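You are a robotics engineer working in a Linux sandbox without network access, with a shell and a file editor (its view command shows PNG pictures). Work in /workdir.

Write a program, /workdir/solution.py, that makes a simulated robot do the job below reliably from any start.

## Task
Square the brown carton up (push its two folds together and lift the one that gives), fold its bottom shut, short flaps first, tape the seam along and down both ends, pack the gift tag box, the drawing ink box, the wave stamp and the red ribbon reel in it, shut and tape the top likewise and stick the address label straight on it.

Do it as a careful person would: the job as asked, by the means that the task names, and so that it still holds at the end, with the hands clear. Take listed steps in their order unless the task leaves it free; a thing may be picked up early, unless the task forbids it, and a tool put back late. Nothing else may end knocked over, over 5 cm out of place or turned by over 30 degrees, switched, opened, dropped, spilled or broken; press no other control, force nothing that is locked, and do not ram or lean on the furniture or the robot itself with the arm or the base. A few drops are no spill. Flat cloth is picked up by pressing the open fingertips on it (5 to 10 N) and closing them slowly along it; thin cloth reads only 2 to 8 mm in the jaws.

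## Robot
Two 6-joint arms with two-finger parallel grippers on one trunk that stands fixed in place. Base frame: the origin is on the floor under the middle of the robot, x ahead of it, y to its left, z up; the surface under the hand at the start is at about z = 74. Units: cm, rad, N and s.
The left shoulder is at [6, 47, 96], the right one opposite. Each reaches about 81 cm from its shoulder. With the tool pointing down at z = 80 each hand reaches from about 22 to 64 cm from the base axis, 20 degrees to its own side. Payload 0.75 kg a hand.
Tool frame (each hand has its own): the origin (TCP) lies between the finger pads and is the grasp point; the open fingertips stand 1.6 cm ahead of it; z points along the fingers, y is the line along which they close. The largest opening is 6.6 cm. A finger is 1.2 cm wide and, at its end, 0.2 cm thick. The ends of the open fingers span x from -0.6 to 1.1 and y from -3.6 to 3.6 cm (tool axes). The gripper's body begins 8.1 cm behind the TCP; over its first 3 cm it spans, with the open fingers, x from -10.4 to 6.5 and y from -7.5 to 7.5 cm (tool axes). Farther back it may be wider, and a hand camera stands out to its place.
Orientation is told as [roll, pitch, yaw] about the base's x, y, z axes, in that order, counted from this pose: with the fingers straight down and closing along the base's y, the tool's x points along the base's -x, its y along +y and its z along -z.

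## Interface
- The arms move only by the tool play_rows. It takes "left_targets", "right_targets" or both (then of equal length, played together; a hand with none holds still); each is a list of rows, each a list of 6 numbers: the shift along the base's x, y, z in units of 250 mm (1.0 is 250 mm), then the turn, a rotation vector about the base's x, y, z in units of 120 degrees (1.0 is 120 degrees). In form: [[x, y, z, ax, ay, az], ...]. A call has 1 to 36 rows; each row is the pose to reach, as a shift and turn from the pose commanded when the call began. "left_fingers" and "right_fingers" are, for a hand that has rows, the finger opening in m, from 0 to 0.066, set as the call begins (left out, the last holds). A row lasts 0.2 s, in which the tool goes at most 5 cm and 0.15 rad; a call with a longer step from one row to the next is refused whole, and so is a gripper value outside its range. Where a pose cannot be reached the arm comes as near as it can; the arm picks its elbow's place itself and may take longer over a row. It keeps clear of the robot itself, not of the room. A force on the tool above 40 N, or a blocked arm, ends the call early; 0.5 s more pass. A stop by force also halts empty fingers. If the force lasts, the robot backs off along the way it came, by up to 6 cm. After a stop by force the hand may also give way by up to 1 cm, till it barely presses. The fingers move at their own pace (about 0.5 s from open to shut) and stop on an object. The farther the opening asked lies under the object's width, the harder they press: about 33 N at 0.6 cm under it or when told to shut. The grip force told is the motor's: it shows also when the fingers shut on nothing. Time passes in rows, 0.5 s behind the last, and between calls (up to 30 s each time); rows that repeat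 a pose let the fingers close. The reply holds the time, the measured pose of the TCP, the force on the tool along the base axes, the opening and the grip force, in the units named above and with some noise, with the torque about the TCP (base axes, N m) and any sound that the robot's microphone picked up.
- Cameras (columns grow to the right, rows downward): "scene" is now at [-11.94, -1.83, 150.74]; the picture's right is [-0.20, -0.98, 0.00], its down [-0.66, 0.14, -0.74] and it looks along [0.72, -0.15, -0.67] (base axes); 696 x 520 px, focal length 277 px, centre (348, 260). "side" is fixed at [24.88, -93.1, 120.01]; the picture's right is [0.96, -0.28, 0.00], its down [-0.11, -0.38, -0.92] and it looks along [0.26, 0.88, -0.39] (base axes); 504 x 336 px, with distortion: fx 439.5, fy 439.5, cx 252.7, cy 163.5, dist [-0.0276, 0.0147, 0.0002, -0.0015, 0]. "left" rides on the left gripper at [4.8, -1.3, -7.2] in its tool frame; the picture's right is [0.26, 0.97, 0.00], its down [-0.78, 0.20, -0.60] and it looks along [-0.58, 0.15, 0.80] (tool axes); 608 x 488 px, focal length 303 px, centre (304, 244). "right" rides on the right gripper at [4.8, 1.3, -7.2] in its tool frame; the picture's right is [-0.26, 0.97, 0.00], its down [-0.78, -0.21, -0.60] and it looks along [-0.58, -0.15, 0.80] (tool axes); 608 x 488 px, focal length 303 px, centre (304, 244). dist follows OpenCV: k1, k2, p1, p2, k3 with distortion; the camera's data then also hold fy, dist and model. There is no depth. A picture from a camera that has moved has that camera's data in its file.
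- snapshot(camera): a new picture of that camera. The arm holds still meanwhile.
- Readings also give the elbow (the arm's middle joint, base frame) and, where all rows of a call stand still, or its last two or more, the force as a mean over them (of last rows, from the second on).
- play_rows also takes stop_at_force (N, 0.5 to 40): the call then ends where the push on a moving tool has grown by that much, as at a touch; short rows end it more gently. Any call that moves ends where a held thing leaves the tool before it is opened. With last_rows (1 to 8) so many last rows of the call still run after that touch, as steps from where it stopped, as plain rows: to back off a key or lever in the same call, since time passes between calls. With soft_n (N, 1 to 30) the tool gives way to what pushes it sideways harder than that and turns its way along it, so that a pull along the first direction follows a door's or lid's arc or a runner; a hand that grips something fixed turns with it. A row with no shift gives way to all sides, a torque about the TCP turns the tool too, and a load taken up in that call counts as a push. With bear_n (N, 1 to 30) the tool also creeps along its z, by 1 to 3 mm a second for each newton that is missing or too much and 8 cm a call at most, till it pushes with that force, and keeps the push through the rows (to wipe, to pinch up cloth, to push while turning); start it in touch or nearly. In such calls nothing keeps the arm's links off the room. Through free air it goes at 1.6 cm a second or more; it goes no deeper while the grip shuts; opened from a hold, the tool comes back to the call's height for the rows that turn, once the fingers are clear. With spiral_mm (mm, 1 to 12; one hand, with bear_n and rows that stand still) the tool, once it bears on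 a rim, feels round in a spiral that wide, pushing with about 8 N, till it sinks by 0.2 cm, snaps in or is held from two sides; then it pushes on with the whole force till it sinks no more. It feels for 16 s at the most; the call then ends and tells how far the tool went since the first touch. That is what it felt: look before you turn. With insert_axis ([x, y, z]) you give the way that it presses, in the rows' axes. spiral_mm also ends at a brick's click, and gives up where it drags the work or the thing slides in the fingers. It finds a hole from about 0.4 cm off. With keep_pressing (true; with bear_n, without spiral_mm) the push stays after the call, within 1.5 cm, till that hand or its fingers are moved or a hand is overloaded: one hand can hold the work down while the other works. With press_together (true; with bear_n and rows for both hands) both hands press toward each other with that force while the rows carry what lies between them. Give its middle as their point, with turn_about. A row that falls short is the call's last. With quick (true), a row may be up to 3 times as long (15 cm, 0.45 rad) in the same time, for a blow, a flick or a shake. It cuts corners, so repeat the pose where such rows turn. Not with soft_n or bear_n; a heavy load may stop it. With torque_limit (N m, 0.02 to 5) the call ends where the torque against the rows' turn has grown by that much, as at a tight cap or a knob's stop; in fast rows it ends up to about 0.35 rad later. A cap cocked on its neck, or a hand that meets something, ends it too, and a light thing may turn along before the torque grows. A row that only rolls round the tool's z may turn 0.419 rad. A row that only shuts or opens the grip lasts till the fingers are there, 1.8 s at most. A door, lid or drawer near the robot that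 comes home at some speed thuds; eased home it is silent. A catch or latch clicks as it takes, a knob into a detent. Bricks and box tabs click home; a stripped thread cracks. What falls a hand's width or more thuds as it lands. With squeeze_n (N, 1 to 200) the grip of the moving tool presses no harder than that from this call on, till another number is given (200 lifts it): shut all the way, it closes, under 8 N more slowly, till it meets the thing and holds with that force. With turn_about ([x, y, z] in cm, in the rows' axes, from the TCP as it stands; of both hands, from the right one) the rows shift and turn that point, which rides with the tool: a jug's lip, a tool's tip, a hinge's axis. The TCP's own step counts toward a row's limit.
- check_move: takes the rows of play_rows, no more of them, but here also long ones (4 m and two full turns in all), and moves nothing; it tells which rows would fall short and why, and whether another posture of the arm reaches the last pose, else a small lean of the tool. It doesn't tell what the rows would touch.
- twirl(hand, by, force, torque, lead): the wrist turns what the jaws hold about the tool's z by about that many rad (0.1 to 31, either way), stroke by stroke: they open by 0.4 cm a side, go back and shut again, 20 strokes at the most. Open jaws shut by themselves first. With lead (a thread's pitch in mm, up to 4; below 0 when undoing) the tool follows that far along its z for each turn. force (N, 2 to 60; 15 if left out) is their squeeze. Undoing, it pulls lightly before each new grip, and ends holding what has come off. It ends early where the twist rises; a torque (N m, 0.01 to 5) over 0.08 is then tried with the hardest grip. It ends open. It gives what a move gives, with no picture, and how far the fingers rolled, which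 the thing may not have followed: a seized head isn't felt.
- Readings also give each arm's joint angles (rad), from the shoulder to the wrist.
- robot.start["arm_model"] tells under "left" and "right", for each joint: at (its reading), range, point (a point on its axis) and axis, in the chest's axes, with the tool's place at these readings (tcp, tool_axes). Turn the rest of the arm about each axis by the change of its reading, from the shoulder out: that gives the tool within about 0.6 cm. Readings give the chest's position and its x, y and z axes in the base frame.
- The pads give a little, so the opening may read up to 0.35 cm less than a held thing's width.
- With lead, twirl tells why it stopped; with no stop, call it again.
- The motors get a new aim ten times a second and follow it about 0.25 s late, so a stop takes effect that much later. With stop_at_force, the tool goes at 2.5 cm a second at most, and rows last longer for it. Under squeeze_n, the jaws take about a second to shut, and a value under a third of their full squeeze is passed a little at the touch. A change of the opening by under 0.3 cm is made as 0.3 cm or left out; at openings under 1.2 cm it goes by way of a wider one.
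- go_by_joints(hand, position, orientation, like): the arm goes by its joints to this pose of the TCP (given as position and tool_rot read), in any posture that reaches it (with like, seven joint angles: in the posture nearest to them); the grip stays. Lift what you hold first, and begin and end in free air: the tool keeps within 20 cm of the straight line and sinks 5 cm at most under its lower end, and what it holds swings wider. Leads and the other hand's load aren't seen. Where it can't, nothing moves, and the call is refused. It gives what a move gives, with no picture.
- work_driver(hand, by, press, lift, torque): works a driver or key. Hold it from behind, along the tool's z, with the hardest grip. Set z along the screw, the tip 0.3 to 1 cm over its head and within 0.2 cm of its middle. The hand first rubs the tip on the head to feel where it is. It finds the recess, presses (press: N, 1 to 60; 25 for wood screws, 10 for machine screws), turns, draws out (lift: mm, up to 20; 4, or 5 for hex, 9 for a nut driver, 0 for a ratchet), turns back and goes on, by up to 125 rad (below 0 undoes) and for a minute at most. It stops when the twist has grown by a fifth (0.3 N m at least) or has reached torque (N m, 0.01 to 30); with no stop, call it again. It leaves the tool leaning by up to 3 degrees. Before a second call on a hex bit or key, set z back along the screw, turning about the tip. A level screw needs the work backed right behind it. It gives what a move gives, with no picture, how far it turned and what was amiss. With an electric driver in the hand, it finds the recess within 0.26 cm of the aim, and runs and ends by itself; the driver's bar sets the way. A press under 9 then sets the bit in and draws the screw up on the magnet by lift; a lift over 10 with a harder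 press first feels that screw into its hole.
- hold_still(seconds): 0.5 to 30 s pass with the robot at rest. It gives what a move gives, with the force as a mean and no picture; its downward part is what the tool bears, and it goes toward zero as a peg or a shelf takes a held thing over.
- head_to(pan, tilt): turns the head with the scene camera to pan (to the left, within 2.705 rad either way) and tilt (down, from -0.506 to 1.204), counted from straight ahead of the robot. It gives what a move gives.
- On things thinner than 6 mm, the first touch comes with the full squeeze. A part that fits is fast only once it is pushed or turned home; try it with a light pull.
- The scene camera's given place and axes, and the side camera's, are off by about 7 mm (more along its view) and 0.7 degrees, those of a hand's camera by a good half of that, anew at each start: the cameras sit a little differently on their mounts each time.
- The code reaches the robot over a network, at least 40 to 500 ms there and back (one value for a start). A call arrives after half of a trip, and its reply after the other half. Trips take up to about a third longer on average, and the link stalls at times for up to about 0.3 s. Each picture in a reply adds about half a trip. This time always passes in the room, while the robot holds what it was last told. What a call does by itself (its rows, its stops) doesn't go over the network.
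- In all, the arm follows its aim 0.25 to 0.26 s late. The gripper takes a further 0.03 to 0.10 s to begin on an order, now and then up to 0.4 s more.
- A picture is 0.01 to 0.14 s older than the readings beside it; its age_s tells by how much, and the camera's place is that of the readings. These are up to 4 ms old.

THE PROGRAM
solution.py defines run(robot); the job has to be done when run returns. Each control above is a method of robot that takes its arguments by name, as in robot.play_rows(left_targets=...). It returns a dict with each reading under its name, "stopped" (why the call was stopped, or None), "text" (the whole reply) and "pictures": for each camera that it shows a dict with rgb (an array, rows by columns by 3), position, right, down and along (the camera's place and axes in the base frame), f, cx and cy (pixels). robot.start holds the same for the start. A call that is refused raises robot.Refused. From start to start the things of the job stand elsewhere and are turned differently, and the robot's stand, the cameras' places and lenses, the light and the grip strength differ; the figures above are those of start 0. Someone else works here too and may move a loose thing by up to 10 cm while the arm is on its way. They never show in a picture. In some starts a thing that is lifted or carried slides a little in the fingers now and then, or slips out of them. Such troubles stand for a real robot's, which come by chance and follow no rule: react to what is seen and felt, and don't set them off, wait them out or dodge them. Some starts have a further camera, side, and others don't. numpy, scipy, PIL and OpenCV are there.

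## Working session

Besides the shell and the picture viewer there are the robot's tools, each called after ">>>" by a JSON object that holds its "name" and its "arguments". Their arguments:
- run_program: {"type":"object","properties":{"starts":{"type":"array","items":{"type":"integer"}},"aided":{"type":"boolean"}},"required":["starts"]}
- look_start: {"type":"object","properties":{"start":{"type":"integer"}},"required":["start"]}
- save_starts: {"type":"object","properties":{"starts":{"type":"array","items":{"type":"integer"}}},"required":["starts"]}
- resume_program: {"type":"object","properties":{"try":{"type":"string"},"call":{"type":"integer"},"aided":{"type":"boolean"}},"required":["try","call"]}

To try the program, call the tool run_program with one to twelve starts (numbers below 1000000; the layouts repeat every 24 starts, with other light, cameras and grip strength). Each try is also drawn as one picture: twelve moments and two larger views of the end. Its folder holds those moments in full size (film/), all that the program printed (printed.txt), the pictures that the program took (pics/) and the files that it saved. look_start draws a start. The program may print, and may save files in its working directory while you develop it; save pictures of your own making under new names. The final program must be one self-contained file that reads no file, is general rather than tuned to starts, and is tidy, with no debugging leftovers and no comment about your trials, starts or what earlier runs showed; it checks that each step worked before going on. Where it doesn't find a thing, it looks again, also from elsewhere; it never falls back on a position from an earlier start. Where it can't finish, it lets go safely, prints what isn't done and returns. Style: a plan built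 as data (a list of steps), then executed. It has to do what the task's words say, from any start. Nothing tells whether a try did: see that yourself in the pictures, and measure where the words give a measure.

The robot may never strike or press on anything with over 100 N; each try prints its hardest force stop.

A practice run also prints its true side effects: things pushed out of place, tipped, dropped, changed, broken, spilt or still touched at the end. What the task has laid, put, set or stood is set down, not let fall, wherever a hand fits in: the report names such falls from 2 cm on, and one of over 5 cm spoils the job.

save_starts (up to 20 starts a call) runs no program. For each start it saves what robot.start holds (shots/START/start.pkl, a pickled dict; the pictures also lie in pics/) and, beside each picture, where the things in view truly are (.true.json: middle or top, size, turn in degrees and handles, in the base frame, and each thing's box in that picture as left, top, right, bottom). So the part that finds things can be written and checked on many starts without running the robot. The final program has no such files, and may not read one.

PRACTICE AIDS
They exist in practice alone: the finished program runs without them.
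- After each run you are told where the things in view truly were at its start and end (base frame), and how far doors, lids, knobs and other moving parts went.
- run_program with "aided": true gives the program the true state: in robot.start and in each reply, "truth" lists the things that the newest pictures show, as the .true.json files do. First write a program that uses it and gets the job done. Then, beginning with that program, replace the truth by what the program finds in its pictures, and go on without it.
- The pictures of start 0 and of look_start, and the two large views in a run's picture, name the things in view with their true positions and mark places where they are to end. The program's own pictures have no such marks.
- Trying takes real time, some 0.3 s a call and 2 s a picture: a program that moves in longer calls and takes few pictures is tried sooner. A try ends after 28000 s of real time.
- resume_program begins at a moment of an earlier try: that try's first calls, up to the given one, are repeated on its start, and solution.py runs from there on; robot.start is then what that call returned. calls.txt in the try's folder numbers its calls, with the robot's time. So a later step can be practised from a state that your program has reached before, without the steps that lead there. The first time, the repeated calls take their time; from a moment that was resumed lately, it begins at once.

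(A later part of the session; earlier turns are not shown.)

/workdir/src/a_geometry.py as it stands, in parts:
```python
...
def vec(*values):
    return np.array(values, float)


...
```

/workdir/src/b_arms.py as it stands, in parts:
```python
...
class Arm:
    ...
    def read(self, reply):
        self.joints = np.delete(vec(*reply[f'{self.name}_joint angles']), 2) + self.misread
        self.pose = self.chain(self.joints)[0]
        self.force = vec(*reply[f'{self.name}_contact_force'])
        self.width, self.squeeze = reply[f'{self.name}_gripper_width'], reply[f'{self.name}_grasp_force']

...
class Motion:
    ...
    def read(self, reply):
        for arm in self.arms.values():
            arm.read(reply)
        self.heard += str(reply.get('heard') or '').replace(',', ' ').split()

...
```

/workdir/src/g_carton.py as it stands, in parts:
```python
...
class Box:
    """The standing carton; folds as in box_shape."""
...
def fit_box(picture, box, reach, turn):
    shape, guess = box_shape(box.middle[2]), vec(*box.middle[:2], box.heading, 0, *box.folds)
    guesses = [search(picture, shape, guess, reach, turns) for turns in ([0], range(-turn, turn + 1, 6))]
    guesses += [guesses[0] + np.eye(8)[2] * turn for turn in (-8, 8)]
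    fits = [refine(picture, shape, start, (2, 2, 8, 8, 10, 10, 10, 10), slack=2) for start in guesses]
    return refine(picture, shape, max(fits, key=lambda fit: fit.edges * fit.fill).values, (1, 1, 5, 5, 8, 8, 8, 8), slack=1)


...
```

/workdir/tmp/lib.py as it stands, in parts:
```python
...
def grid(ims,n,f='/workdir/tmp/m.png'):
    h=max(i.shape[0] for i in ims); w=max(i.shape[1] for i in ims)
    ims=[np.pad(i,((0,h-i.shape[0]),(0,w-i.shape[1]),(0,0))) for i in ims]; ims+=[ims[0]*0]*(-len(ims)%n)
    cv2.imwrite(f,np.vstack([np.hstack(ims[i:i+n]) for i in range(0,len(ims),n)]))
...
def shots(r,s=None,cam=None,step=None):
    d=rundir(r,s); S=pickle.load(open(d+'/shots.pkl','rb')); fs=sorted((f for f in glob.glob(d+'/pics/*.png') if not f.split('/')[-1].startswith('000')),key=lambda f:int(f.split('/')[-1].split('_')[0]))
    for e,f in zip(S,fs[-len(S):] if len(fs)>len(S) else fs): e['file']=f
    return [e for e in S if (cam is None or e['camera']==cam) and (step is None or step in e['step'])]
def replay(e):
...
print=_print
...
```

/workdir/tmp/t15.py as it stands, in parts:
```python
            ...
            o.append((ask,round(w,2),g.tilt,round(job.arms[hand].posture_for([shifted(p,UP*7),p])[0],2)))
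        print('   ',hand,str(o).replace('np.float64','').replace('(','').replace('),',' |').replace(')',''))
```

```bash
cd /workdir; awk '$2>=512' runs/082_start5/trace.txt | cut -c1-190; echo; awk '$2>=535' runs/082_start0/trace.txt | grep fold_pair | cut -c1-190; echo; awk '$2>=296 && $2<=320' runs/082_start5/trace.txt | cut -c1-190
```

```text
376 512 find_box>park>travel R [34 -52 103] d[0.3 0.4 1.1] F[4 -2 2] w3.04
378 516 fold_long_flaps>fold_pair>travel L [49.8 0.8 101.7] d[-0.1 -0.5 -0.3] F[-7 4 -1] w0.0 R [38.3 -19 101.7] d[0.1 0.2 1 ] F[0 -0 2] w6.59
379 517 fold_pair>travel>move L [49.8 0.8 97.4] d[-0.1 -0.5 -0.4] F[1 -1 2] w0.0 R [38.3 -19 97.4] d[0.1 0.2 1.2] F[1 0 2] w6.59
380 518 align>settle>stay L [49.8 0.8 97.4] d[0.2 -0.2 -0.6] F[3 -3 -0] w0.0 R [38.3 -19 97.4] d[0 -0 0.1] F[1 -0 2] w6.59
381 519 align>settle>stay L [49.8 0.8 97.4] d[-0.1 0.1 -0.8] F[8 -6 -0] w0.0
382 520 align>settle>stay L [49.8 0.8 97.4] d[-0 -0 0.2] F[4 -1 -2] w0.0
384 521 fold_pair>align>move L [49.8 0.8 97.4] d[0.1 0.1 0.3] F[7 -5 0] w0.0 R [38.3 -19 97.4] d[-0 -0.1 -0 ] F[-2 -0 -1] w6.59
385 522 fold_long_flaps>fold_pair>move L [48.5 -1.4 97.4] d[-0 0.1 0.8] F[-2 2 -0] w0.0 R [39.6 -16.8 97.4] d[0.2 -0.2 0.1] F[-4 -4 1] w6.59
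386 523 fold_long_flaps>fold_pair>move L [48.4 -1.5 97.5] d[-0.4 -0.4 1.2] F[-2 5 -1] w0.0 R [39.7 -16.7 97.5] d[0.3 0.1 0.3] F[-3 -4 1] w6.59
387 524 fold_long_flaps>fold_pair>move L [47.7 -2.7 97.4] d[0.4 0.3 1.2] F[-5 8 1] w0.0 R [40.3 -15.5 97.4] d[0.3 -0.2 0.1] F[-5 -6 1] w6.59
388 525 fold_long_flaps>fold_pair>move L [47.1 -3.8 96.9] d[1 0.9 0.8] F[2 6 3] w0.0 R [41 -14.3 96.9] d[0.4 -0.4 -0.1] F[-7 -8 3] w6.59
389 526 fold_long_flaps>fold_pair>stay L [47.1 -3.8 96.9] d[0.4 0.3 0 ] F[6 2 5] w0.0 R [41 -14.3 96.9] d[0.1 0 -0.1] F[-5 -7 1] w6.59
390 527 fold_long_flaps>fold_pair>move L [46.5 -4.8 96.2] d[0.5 0.5 -0.3] F[0 7 3] w0.0 R [41.6 -13.3 96.2] d[0.1 -0.1 -0 ] F[-6 -9 4] w6.59
391 528 fold_long_flaps>fold_pair>stay L [46.5 -4.8 96.2] d[-0.8 -0.7 -0.2] F[-3 6 3] w0.0 R [41.6 -13.3 96.2] d[-0.1 0.2 0 ] F[-2 -4 2] w6.59
392 529 fold_long_flaps>fold_pair>move L [46.1 -5.6 95.2] d[-2.3 -1.8 -0.2] F[-2 2 5] w0.0 R [42 -12.5 95.2] d[-0.4 0.3 -0.1] F[-3 -3 1] w6.59
393 531 fold_long_flaps>fold_pair>move L [45.9 -6 93.8] d[-2.1 -1.7 -0.4] F[-0 -2 8] w0.0 R [42.2 -12.2 93.8] d[-0.3 0.4 0.1] F[-3 -2 2] w6.59
394 532 fold_long_flaps>fold_pair>move L [45.9 -5.9 91.9] d[-1.1 -1.2 -0.7] F[-2 -1 11] w0.0 R [42.2 -12.2 91.9] d[0.1 0.1 0.5] F[1 -1 2] w6.59
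395 535 fold_long_flaps>fold_pair>stay L [45.9 -5.9 91.9] d[-1.1 -1.2 -0.7] F[-4 1 11] w0.0 R [42.2 -12.2 91.9] d[0.1 0.1 0.5] F[-1 -1 2] w6.59
397 537 fold_long_flaps>fold_pair>move L [47.1 -3.9 97.3] d[0.2 -0.5 -1.4] F[1 -1 -3] w0.0 R [41 -14.3 97.3] d[0.2 0.2 1 ] F[4 2 -1] w6.59
398 538 travel>lift>move L [47 -4 101.7] d[0.1 -0.5 -1.2] F[1 -1 -2] w0.0 R [41.2 -14.5 101.7] d[0.4 0 1 ] F[0 0 -3] w6.59
399 541 find_box>park>travel L [31 27 103] d[-0.3 -0.2 -0.9] F[3 -3 1] w0.0 R [34 -52 103] d[0.1 0.1 1.2] F[4 -1 1] w6.59

320 536 fold_long_flaps>fold_pair>move L [47.5 -1.5 97.5] d[-0.1 0.1 0.6] F[-3 3 -1] w0.0 R [38.9 -16.8 97.5] d[0 0 0.1] F[-3 -4 0] w6.59
321 537 fold_long_flaps>fold_pair>move L [47.5 -1.5 97.5] d[-0.6 -0.6 0.9] F[-3 6 -0] w0.0 R [38.9 -16.8 97.5] d[0.1 0.3 0.2] F[-3 -3 2] w6.59
322 538 fold_long_flaps>fold_pair>move L [46.8 -2.7 97.4] d[0.2 0.2 0.6] F[-2 8 1] w0.0 R [39.5 -15.6 97.4] d[0.2 -0.1 0.1] F[-5 -7 1] w6.59
323 540 fold_long_flaps>fold_pair>move L [46.1 -3.9 96.9] d[1.3 1.1 0.4] F[-3 10 1] w0.0 R [40.2 -14.5 96.9] d[0.3 -0.2 0 ] F[-6 -8 3] w6.59
324 541 fold_long_flaps>fold_pair>stay L [46.1 -3.9 96.9] d[0.6 0.4 -0.6] F[9 0 3] w0.0 R [40.2 -14.5 96.9] d[0.2 -0.1 0 ] F[-3 -7 2] w6.59
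325 542 fold_long_flaps>fold_pair>stay L [46.1 -3.9 96.9] d[0.3 0.2 -0.5] F[11 -0 0] w0.0 R [40.2 -14.5 96.9] d[0.1 0.1 -0.1] F[-0 -5 2] w6.59
326 544 fold_long_flaps>fold_pair>move L [45.6 -4.9 96.2] d[0.6 0.6 -0 ] F[0 10 2] w0.0 R [40.8 -13.4 96.2] d[-0 -0.2 -0.1] F[-6 -9 3] w6.59
327 545 fold_long_flaps>fold_pair>stay L [45.6 -4.9 96.2] d[0.5 0.5 -0.1] F[-1 12 2] w0.0 R [40.8 -13.4 96.2] d[-0 -0.1 -0.2] F[-6 -9 4] w6.59
328 546 fold_long_flaps>fold_pair>stay L [45.6 -4.9 96.2] d[0.4 0.3 -0.2] F[0 13 1] w0.0 R [40.8 -13.4 96.2] d[-0.1 -0.1 -0.3] F[-6 -9 2] w6.59
329 548 fold_long_flaps>fold_pair>move L [45.1 -5.7 95.2] d[0.4 0.2 -0.1] F[-3 12 4] w0.0 R [41.2 -12.6 95.2] d[0 -0.1 0.2] F[-6 -8 4] w6.59
330 549 fold_long_flaps>fold_pair>move L [44.9 -6 93.8] d[0.4 -0 -0.2] F[1 4 8] w0.0 R [41.4 -12.3 93.8] d[0.2 -0 0.7] F[-5 -5 5] w6.59
331 551 fold_long_flaps>fold_pair>move L [45 -6 91.9] d[0.6 -0.4 1.1] F[2 -2 15] w0.0 R [41.4 -12.4 91.9] d[0.2 0.2 1.2] F[-0 1 7] w6.59
332 554 fold_long_flaps>fold_pair>stay L [45 -6 91.9] d[0.7 -0.4 1 ] F[2 -2 18] w0.0 R [41.4 -12.4 91.9] d[0.2 0.2 1.3] F[0 0 8] w6.59
334 557 fold_long_flaps>fold_pair>move L [46.1 -3.9 97.3] d[0.5 -0.2 -1.1] F[6 -5 -1] w0.0 R [40.2 -14.4 97.3] d[0.2 0.3 1.1] F[4 3 -1] w6.59

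226 296 square_carton>lift_fold>move L [39.1 -5 75.5] d[0.4 0.4 -0 ] F[-6 10 9] w0.0 R [50.9 -40 75.8] d[0.2 -1.4 0.1] F[3 -8 6] w1.31
227 298 square_carton>lift_fold>stay L [39.1 -5 75.5] d[0.6 0.1 0.2] F[-10 23 11] w0.0 R [50.9 -40 75.8] d[-0.1 0.3 0.3] F[2 -16 1] w1.06
228 299 square_carton>lift_fold>move L [39.1 -5 75.5] d[0.6 0 0.1] F[-7 20 9] w0.0 R [50.9 -39.9 77 ] d[-0.1 0.1 -0.2] F[9 -18 -2] w1.06
229 301 square_carton>lift_fold>move L [39.1 -5 75.5] d[0.6 0 0.1] F[-7 17 10] w0.0 R [50.8 -39.6 78.7] d[-0.2 -0.2 -0.5] F[6 -12 -4] w1.15
230 303 square_carton>lift_fold>move L [39.1 -5 75.5] d[0.6 -0 0.1] F[-3 12 7] w0.0 R [50.5 -38.8 81.3] d[-0.2 -0.4 -0.3] F[7 -11 -2] w1.18
231 305 square_carton>lift_fold>move L [39.1 -5 75.5] d[0.6 0 0.1] F[0 6 8] w0.0 R [49.8 -36.9 84.5] d[-0 -0.4 -0.2] F[5 -9 2] w1.22
232 306 square_carton>lift_fold>move L [39.1 -5 75.5] d[0.7 0 0.1] F[-1 4 9] w0.0 R [49 -34.3 87 ] d[0 -0.5 -0.1] F[5 -8 4] w1.25
233 308 square_carton>lift_fold>move L [39.1 -5 75.5] d[0.6 0 0.1] F[-3 6 8] w0.0 R [48.1 -31.7 88.6] d[-0.2 0.1 0.2] F[6 -5 6] w1.31
234 310 square_carton>lift_fold>move L [39.1 -5 75.5] d[0.6 0.1 0.1] F[4 -2 9] w0.0 R [49.6 -36.1 85.4] d[0 -0.2 -0 ] F[-4 -2 3] w1.28
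235 312 square_carton>lift_fold>move R [51.3 -41.1 80.1] d[-0 0 -0.2] F[-5 1 2] w1.31
236 313 square_carton>lift_fold>move R [51.9 -42.8 86.7] d[-0.1 0.1 -0.6] F[1 1 -3] w5.47
238 315 square_carton>straddle_fold>move R [52.4 -44 84.3] d[-0 0 -0.1] F[-5 1 1] w5.47
240 316 straddle_fold>align>move R [52.4 -44 84.3] d[0.1 0.1 -0.1] F[3 -0 1] w5.47
241 317 square_carton>straddle_fold>move L [40.4 -6.5 75.5] d[0 0 0] F[1 -3 2] w0.0 R [51.7 -42.7 82.4] d[0 0 0] F[-4 1 1] w5.47
242 318 attempt>recover>stay L [40.4 -6.5 75.5] d[0 -0.2 0.2] F[-2 1 -1] w0.0 R [51.7 -42.7 82.4] d[0.1 -0 0.1] F[1 0 -3] w5.47
243 320 recover>shift>move L [40.2 -5.2 79 ] d[0 -0.3 0.8] F[4 -4 -5] w0.0
```

```bash
cd /workdir; grep -v ' align ' runs/082_start19/log.txt | sed -n '/^2[6-9][0-9] /,$p' | cut -c1-150 | head -24; awk '$2>=325 && $2<=340' runs/082_start19/trace.txt | cut -c1-150; grep -h 'rake\|lost' runs/082_*/log.txt | cut -c1-220; grep -h ' err ' runs/082_*/log.txt | sed 's/.* z //' | tr -d '[]' | awk '{z=$1; d=sqrt($3*$3+$4*$4); print int(d*5)/5}' | sort | uniq -c | tr '\n' ';'; grep -h 'width' runs/082_*/log.txt | awk '{print $3}' | sort | uniq -c | tr '\n' ';'; grep -h '^[0-9]* gun' runs/082_*/log.txt | cut -c1-120
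```

```text
262 drawing ink box right 39 20 0 moved [-0.2 0.5] 0 z -0.5 err [0.2 0.2]
271 width 4.2
289 wave stamp left 24 30 -14 moved [0.3 -0.1] 3 z 0.0 err [0.6 -0.3]
294 wave stamp left 27 30 -14 moved [0. -0.3] 0 z 0.2 err [0.3 -0.5]
302 width 4.1
322 wave stamp right 94 30 0 moved [-0.1 0.7] -10 z -0.5 err [0.2 0.4]
327 wave stamp right 84 30 0 moved [-0.1 0.7] 0 z -0.5 err [0.2 0.4]
334 width 3.9
337 STOP stopped in row 2 (right hand): the held thing left the tool; the commanded pose is now the measured one
337 TROUBLE in move the other goods aside : stopped in row 2 (right hand): the held thing left the tool; the commanded pose is now the measured one ['
349 lost wave stamp 13
358 lost wave stamp 13
366 lost wave stamp 13
375 lost wave stamp 13
383 lost wave stamp 13
388 TROUBLE in move the other goods aside : the wave stamp does not stay where it is seen ['move_aside:1318', 'move_one:1303', 'pick:1183']
396 lost wave stamp 13
405 lost wave stamp 13
413 lost wave stamp 13
422 lost wave stamp 13
430 lost wave stamp 13
434 TROUBLE in move the other goods aside : the wave stamp does not stay where it is seen ['move_aside:1318', 'move_one:1303', 'pick:1183']
442 lost wave stamp 13
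450 lost wave stamp 13
244 325 close_in>settle>stay R [42.9 1.4 79 ] d[0.2 0.1 0.1] F[-2 -2 1] w6.05
245 326 close_in>settle>stay R [42.9 1.4 79 ] d[-0.1 -0.2 -0.4] F[3 2 0] w6.05
246 327 close_in>settle>stay R [42.9 1.4 79 ] d[-0.2 -0.1 -0.3] F[-2 -3 -1] w6.05
248 328 pick>close_in>move R [42.9 1.4 79 ] d[-0.2 -0.1 -0.3] F[2 0 -1] w6.05
249 329 close_in>settle>stay R [42.9 1.4 79 ] d[-0 0.1 -0 ] F[-2 -2 -1] w6.05
250 330 close_in>descend>move R [42.9 1.4 78 ] d[0.2 0.2 0.8] F[-2 -3 2] w6.05
251 330 close_in>descend>move R [42.9 1.4 77 ] d[-0.1 0.1 -0 ] F[-4 -5 2] w6.05
252 331 close_in>descend>move R [42.9 1.4 76 ] d[0 0.1 0.1] F[-3 -4 2] w6.05
253 334 pick>grip>stay R [42.9 1.4 76 ] d[0.1 0.4 0.2] F[-3 -4 2] w3.92
254 335 pick>shift>move R [42.9 1.4 78.5] d[-0.1 0.1 -0.8] F[5 5 -4] w3.92
255 337 travel>lift>move R [42.9 1.8 84.3] d[0 0 0] F[2 1 0] w1.06
256 338 attempt>recover>stay L [31 27 103] d[-0.1 0.2 -0.1] F[1 -0 0] w6.31 R [42.9 1.8 84.3] d[0.1 0.2 0.8] F[0 2 -4] w0.0
257 339 recover>lift>move L [31 27 103] d[-0.1 0.2 -0.1] F[1 -0 -1] w6.31 R [42.9 1.8 86.4] d[0.1 0.3 0.8] F[2 2 -2] w0.0
214 rake wave stamp right [62.5 -5.2 163.3 74.] [63. -4.9 163. 73.4] [-0. -12. 0.] (array([62.5, -5.3, 75.3]), -18.0, 0)
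234 lost wave stamp 13
238 rake wave stamp left [51.9 9.4 74.6 74.] [52.1 8.7 72.8 73.5] [-7.7 -9.2 0.] (array([52.2, 9.1, 75.3]), -107.0, 0)
250 rake wave stamp left [52.2 4.9 90.2 74.] [52.3 4.7 89.4 73.8] [-5.1 6.1 0.] (array([51.7, 4.8, 75.3]), -90.0, 0)
271 rake wave stamp left [51.8 4.7 97. 74.] [51.8 5.1 96.2 73.7] [-5.1 6.1 0.] (array([51.1, 5.2, 75.3]), -83.0, 0)
266 lost red ribbon reel 3
297 rake wave stamp right [53. -3.4 132.1 74.] [51.9 0.4 284. 73.8] [-7.7 9.2 0.] (array([51.6, -0.1, 75.3]), -77.0, 0)
349 lost wave stamp 13
358 lost wave stamp 13
366 lost wave stamp 13
375 lost wave stamp 13
383 lost wave stamp 13
396 lost wave stamp 13
405 lost wave stamp 13
413 lost wave stamp 13
422 lost wave stamp 13
430 lost wave stamp 13
442 lost wave stamp 13
450 lost wave stamp 13
459 lost wave stamp 13
467 lost wave stamp 13
476 lost wave stamp 13
     10 0;     29 0.2;     37 0.4;     10 0.6;      8 0.8;      3 1;      9 3.9;      1 4.0;      4 4.1;      7 4.2;      4 5.0;     21 5.1;56 gun (15, 0) [47.2 -52.7 -2.3] [47.2 -52.7 -2.6] ([[46.7, -52.7, 76.9]], -2.0)
49 gun (42, 180) [47.2 -59.5 10.4] [47.2 -59.2 11.2] ([[46.5, -59.6, 76.9]], 11.0)
55 gun (42, 180) [44.7 -55. 15.9] [44.7 -55.3 16.9] ([[44.4, -55.2, 76.9]], 16.0)
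48 gun (15, 0) [44.9 -51. 7.1] [44.6 -51. 7.2] ([[44.0, -51.0, 76.9]], 8.0)
64 gun (42, 180) [47. -61.5 13.] [46.6 -61.5 14.1] ([[45.9, -61.7, 76.9]], 14.0)
48 gun (42, 180) [51.1 -49.7 16.1] [51. -49.7 16.4] ([[50.5, -49.7, 76.9]], 17.0)
50 gun (42, 180) [43.7 -51.9 17.2] [43.8 -51.9 17.6] ([[42.8, -52.3, 76.9]], 17.0)
46 gun (15, 0) [47.6 -52.1 4.5] [47.1 -52.3 4.6] ([[47.2, -51.8, 76.9]], 5.0)
```

```bash
cd /workdir; cat tmp/s.py; cat > tmp/e.py <<'E'
exec(open('/workdir/tmp/lib.py').read())
S=[e for e in shots(82,19) if 315<e['t']<362]
ims=[]
for e in S:
    im=cv2.imread(e['file']); t=e['truth'].get('wave stamp'); print(round(e['t']),e['camera'],t and (t['centre'],t['yaw'],t.get('tilt')))
    if e['camera']!='scene': ims.append(cv2.resize(im,(380,305)))
grid(ims[:6],3)
E
python3 tmp/e.py
```

```text
import sys
exec(open('/workdir/tmp/lib.py').read())
# s.py run start t0 t1 cols size radius [cams]
r,s,t0,t1,cols,size,rad=sys.argv[1],None if sys.argv[2]=='-' else int(sys.argv[2]),*map(int,sys.argv[3:8])
ims=[]
for e in shots(r,s):
    if not t0<=round(e['t'])<=t1 or (len(sys.argv)>8 and e['camera'] not in sys.argv[8]): continue
    job,pic=replay(e); raw=cv2.imread(e['file'])
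    if e['camera']=='scene':
        c=job.box.middle+UP*4 if job.box else vec(45,-15,80)
        m=pic.project(c); r_=rad*pic.focal/norm(c-pic.eye); lo=m-r_; sc=size/2/r_
        o=cv2.warpAffine(raw,np.float32([[sc,0,-lo[0]*sc],[0,sc,-lo[1]*sc]]),(size,size),flags=cv2.INTER_CUBIC if sc>1 else cv2.INTER_AREA)
    else: o=cv2.resize(cv2.rotate(raw,cv2.ROTATE_180),(size,size*488//608),interpolation=cv2.INTER_AREA)
    o=(255*(o/255.)**.7).astype(np.uint8); cv2.putText(o,str(round(e['t'])),(2,12),0,.45,(0,255,255),1); ims.append(o)
grid(ims,cols); print(len(ims))
322 right ([42.7, 1.3, 75.3], -96.0, 0)
327 right ([42.7, 1.3, 75.3], -96.0, 0)
345 scene ([38.4, 5.0, 76.0], -83.0, 90)
349 right ([38.4, 5.0, 76.0], -83.0, 90)
353 scene ([38.4, 5.0, 76.0], -83.0, 90)
358 right ([38.4, 5.0, 76.0], -83.0, 90)
```

View /workdir/tmp/m.png

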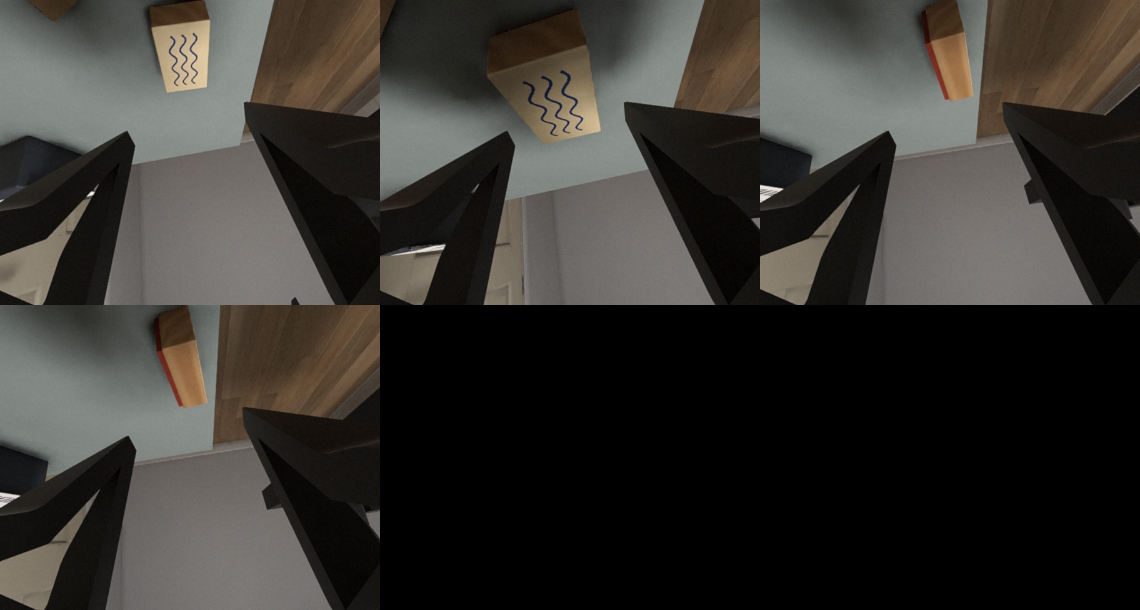

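```bash
cd /workdir; grep -l 'TROUBLE.*left the tool' runs/*/log.txt | tr '\n' ' '; echo; grep -v ' align ' runs/082_start14/log.txt | sed -n '/move the other goods aside/,/square the carton up/p' | grep 'tube\|TRUE\|over\|folds' | cut -c1-120; for s in 0 1 10 12 4; do grep -v ' align ' runs/082_start$s/log.txt | sed -n '/move the other goods aside/,/square the carton up/p' | grep 'TRUE' | awk '{printf "%s:%s ", $1,$NF}'; echo; done; grep -h 'crease R\|pinch' runs/082_*/log.txt | cut -c1-75 | awk '{printf "%s | ", $0} NR%2==0{print ""}'; awk '$2>=250 && $2<=268' runs/082_start12/trace.txt | cut -c1-110
```

```text
runs/067_start10/log.txt runs/082_start19/log.txt 
398 tube [43.6 -15.5 16. 1.8 74.] 1.0 1.0 0.8
398 TRUE c [45.2 -22.5 74.6] ex -74.6 ez [0.96, 0.27, 0.0] th 2 
424 folds L [40.9 -4.7 75.5] d [0.3 -0. -0.] F [-9. 20. 8.] w 0.0 R [50.6 -39.9 76.] d [-0. 0.5 0.2] F [7. -16. -1.] w 1
442 tube [43.5 -15.4 15.3 26. 74.] 1.0 1.0 0.6
442 TRUE c [45.1 -21.7 77.5] ex -74.7 ez [0.96, 0.26, -0.0] th 26 
469 tube [43.7 -15.4 14.1 93.1 74.] 0.9 1.0 0.6
469 TRUE c [43.4 -15.2 81.6] ex -75.1 ez [0.97, 0.26, 0.0] th 93 
477 TRUE c [43.5 -14.5 81.3] ex -76.7 ez [0.97, 0.23, 0.0] th 96 
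492 over R [43.8 -15.8 85.5] d [0.3 -0. 0.9] F [-5. -5. 13.] w 3.1
492 TRUE c [42.6 -10. 79.3] ex -76.2 ez [0.97, 0.24, -0.0] th 135 
507 tube [43.5 -14.1 13.7 91.5 74.] 1.0 1.0 0.8
507 TRUE c [43.4 -14. 81.4] ex -76.4 ez [0.97, 0.24, -0.0] th 91 
285:2 328:26 347:85 355:96 368:135 383:91 
270:2 305:26 322:92 327:95 339:135 352:90 
293:2 332:26 352:92 357:93 370:135 384:90 
348:2 384:24 
306:2 344:23 
396 pinched R [32.4 -17.4 88.6] d [0. 0.2 0.] F [-3. -1. 1.] w 0.2 | 468 crease R [47.8 -22.1 89.] d [0.2 0.2 0.1] F [4. 4. -1.] w 2.2 | 
491 crease R [40.8 -5.9 90.] d [0.3 0. 1.2] F [-4. -6. -1.] w 2.0 | 512 pinch 0.2 | 
364 pinched R [32. -17.4 88.5] d [0. 0.1 -0.1] F [-2. -1. -0.] w 0.2 | 424 crease R [47.7 -22.4 89.1] d [0.1 0.2 0.2] F [4. 2. -0.] w 2.2 | 
446 crease R [41.1 -5.7 89.9] d [0.2 0.3 1.] F [3. 3. 0.] w 2.0 | 463 pinch 0.2 | 
396 pinched R [32.9 -17.1 88.6] d [0.2 0.1 -0.] F [-1. 0. -1.] w 0.2 | 467 crease R [48.1 -22.2 89.] d [0.1 0.1 0.2] F [1. 1. 2.] w 2.1 | 
489 crease R [41.2 -6. 89.5] d [0.1 -0.2 0.6] F [-1. -3. 3.] w 2.1 | 507 pinch 0.2 | 
478 pinched R [32.7 -22.1 88.6] d [0.1 0.1 -0.] F [-1. -0. 0.] w 0.2 | 546 crease R [48.2 -22.4 88.9] d [0.1 0.2 0.] F [2. -0. -0.] w 2.1 | 
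568 crease R [40.9 -5.7 90.1] d [0.1 0.2 1.2] F [-4. -4. -1.] w 2.0 | 590 crease R [40.6 -4.9 89.4] d [0.1 0.1 0.5] F [-3. -5. -2.] w 2.0 | 
609 pinch 0.2 | 521 pinched R [33.3 -17.1 88.5] d [-0. 0.2 -0.1] F [-3. -2. 1.] w 0.2 | 
603 crease R [49. -22.9 89.2] d [-0. 0. 0.4] F [1. 0. 3.] w 2.2 | 632 crease R [42.3 -6.7 89.5] d [0.1 0.1 0.7] F [1. 3. 0.] w 2.0 | 
654 pinch 0.2 | 436 pinched R [33.6 -22.2 88.6] d [0.2 -0. -0.] F [-1. 0. 0.] w 0.2 | 
499 crease R [47.8 -22.7 89.] d [0.1 0.2 0.2] F [2. 2. -0.] w 2.2 | 521 crease R [40.6 -6.1 89.7] d [0.1 0.1 0.9] F [-4. -5. -1.] w 2.0 | 
538 pinch 0.2 | 400 pinched R [33.9 -21.7 88.5] d [0.1 0. -0.1] F [-1. -0. 1.] w 0.3 | 
463 crease R [48.6 -22.7 89.1] d [0.1 0.2 0.2] F [4. 4. 1.] w 2.0 | 485 crease R [41.5 -6.1 90.1] d [0.3 0.2 1.2] F [-3. -4. 0.] w 2.0 | 
501 pinch 0.2 | 172 250 rake>settle>stay L [49.9 6.8 85.5] d[-0.2 -0 -0.4] F[7 -5 -2] w5.07
174 251 move_one>rake>move L [52.3 4.5 80.5] d[-0.4 0.2 0.3] F[-5 5 1] w2.11
175 252 rake>settle>stay L [52.3 4.5 80.5] d[-0.1 -0.3 0.2] F[-6 6 1] w0.0
176 253 rake>settle>stay L [52.3 4.5 80.5] d[0.1 -0.1 0.2] F[-0 0 1] w0.0
177 254 rake>settle>stay L [52.3 4.5 80.5] d[0.2 -0 0.1] F[1 -2 1] w0.0
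178 256 press>feel>move L [52.3 4.5 79.4] d[-0 0.3 -0.2] F[-2 2 1] w0.0
179 257 press>feel>move L [52.3 4.5 79 ] d[-0.1 0.3 -0.2] F[-1 2 2] w0.0
180 258 press>feel>move L [52.3 4.5 78.5] d[0 0.3 0.1] F[-2 3 5] w0.0
181 259 press>feel>move L [52.3 4.5 77.8] d[0.2 0.1 0.7] F[-5 6 9] w0.0
182 260 drag>press>move L [52.3 4.5 78.5] d[0.2 0.3 -0 ] F[2 -2 6] w0.0
183 263 rake>drag>move L [47.1 10.7 78.5] d[-0.4 0.6 -1.5] F[5 -4 -3] w0.0
184 264 rake>drag>move L [47.1 10.7 81 ] d[-0.3 0.6 -0.7] F[1 -1 -4] w0.0
185 265 travel>lift>move L [47.1 10.7 84.7] d[-0 0.5 -0.7] F[0 0 -3] w0.0
186 267 move_one>pick>travel L [47.2 16.1 85.6] d[0 0.1 0.1] F[-6 3 0] w5.85
```

```bash
cd /workdir; grep -B6 -A3 'TROUBLE.*left the tool' runs/067_start10/log.txt | cut -c1-210 | head -24; grep -l "left the tool" runs/*/text.txt | wc -l; cat runs/082_start19/calls.txt | sed -n 253,257p | cut -c1-200; grep -A12 '^#255 ' runs/082_start19/text.txt | cut -c1-160 | head -20
```

```text
14 offsets [0.2 0.6 0.] [0.6 1.5 0.] mounts [0.4 -0.2 -0.3] [0.2 -0. -0.5]
14 #9 sight the cameras
14 distance [0.5 -0.1 -0.5] 0.9
14 #11 find the things
22 gun [45.6 -55.4 15.8] [44.5 -55.7 13.3] ([[44.4, -55.2, 76.9]], 16.0)
32 STOP stopped in row 1 (right hand): the held thing left the tool; the commanded pose 
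32 TROUBLE in move the tape gun aside : stopped in row 1 (right hand): the held thing left the tool; the commanded pose is now the measured one ['park_gun:1192', 'lay_gun:1183', 'travel:426']
12
253 333.8 s play_rows
254 334.9 s play_rows
255 336.9 s play_rows
256 338.3 s play_rows
257 339.1 s play_rows
#255 play_rows t: 336.9
left_position: [30.86, 27.8, 102.88]
left_tool_rot: [0.021, -0.225, -0.526]
left_contact_force: [0.3, 0.0, 0.6]
left_torque: [0.07, 0.14, 0.03]
left_gripper_width: 6.31
left_grasp_force: 0.0
left_joint angles: [0.696, -0.283, 0.0, 1.991, -0.063, 1.216, 0.187]
left_elbow: [4.01, 48.71, 126.49]
right_position: [41.69, 2.26, 83.75]
right_tool_rot: [-0.107, -0.456, 1.618]
right_contact_force: [1.6, 1.1, 0.0]
right_torque: [-0.09, 0.1, 0.06]
```

```bash
cd /workdir; cat > tmp/e.py <<'E'
exec(open('/workdir/tmp/lib.py').read())
for s in (5,0,1,10,4):
    e=shots(82,s)[-1]; job,pic=replay(e); b=job.box; o=[]
    for f in ((50,50),(50,5),(5,50),(5,5)):
        box=Box(b.middle,b.heading,b.skew,vec(*f,88,88)); fit=fit_box(pic,box,12,30); o.append((np.round(fit.values[4:6]).tolist(),round(fit.edges,2),round(fit.fill,3)))
    print(s,str(o).replace('np.float64',''))
E
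python3 tmp/e.py
```

```text
5 [([51.0, 50.0], (0.86), 0.92), ([51.0, 10.0], (0.91), 0.933), ([32.0, 50.0], (0.78), 0.918), ([32.0, 10.0], (0.86), 0.932)]
0 [([53.0, 54.0], (0.98), 0.928), ([53.0, 5.0], (0.85), 0.915), ([27.0, 54.0], (0.88), 0.928), ([8.0, 5.0], (0.63), 0.853)]
1 [([52.0, 51.0], (0.96), 0.941), ([52.0, 5.0], (0.83), 0.928), ([6.0, 52.0], (0.75), 0.866), ([25.0, 5.0], (0.74), 0.921)]
10 [([51.0, 54.0], (0.94), 0.953), ([51.0, 5.0], (0.82), 0.938), ([5.0, 54.0], (0.67), 0.851), ([5.0, 5.0], (0.56), 0.836)]
4 [([51.0, 53.0], (0.95), 0.936), ([51.0, 5.0], (0.81), 0.924), ([25.0, 53.0], (0.91), 0.931), ([26.0, 5.0], (0.74), 0.922)]
```

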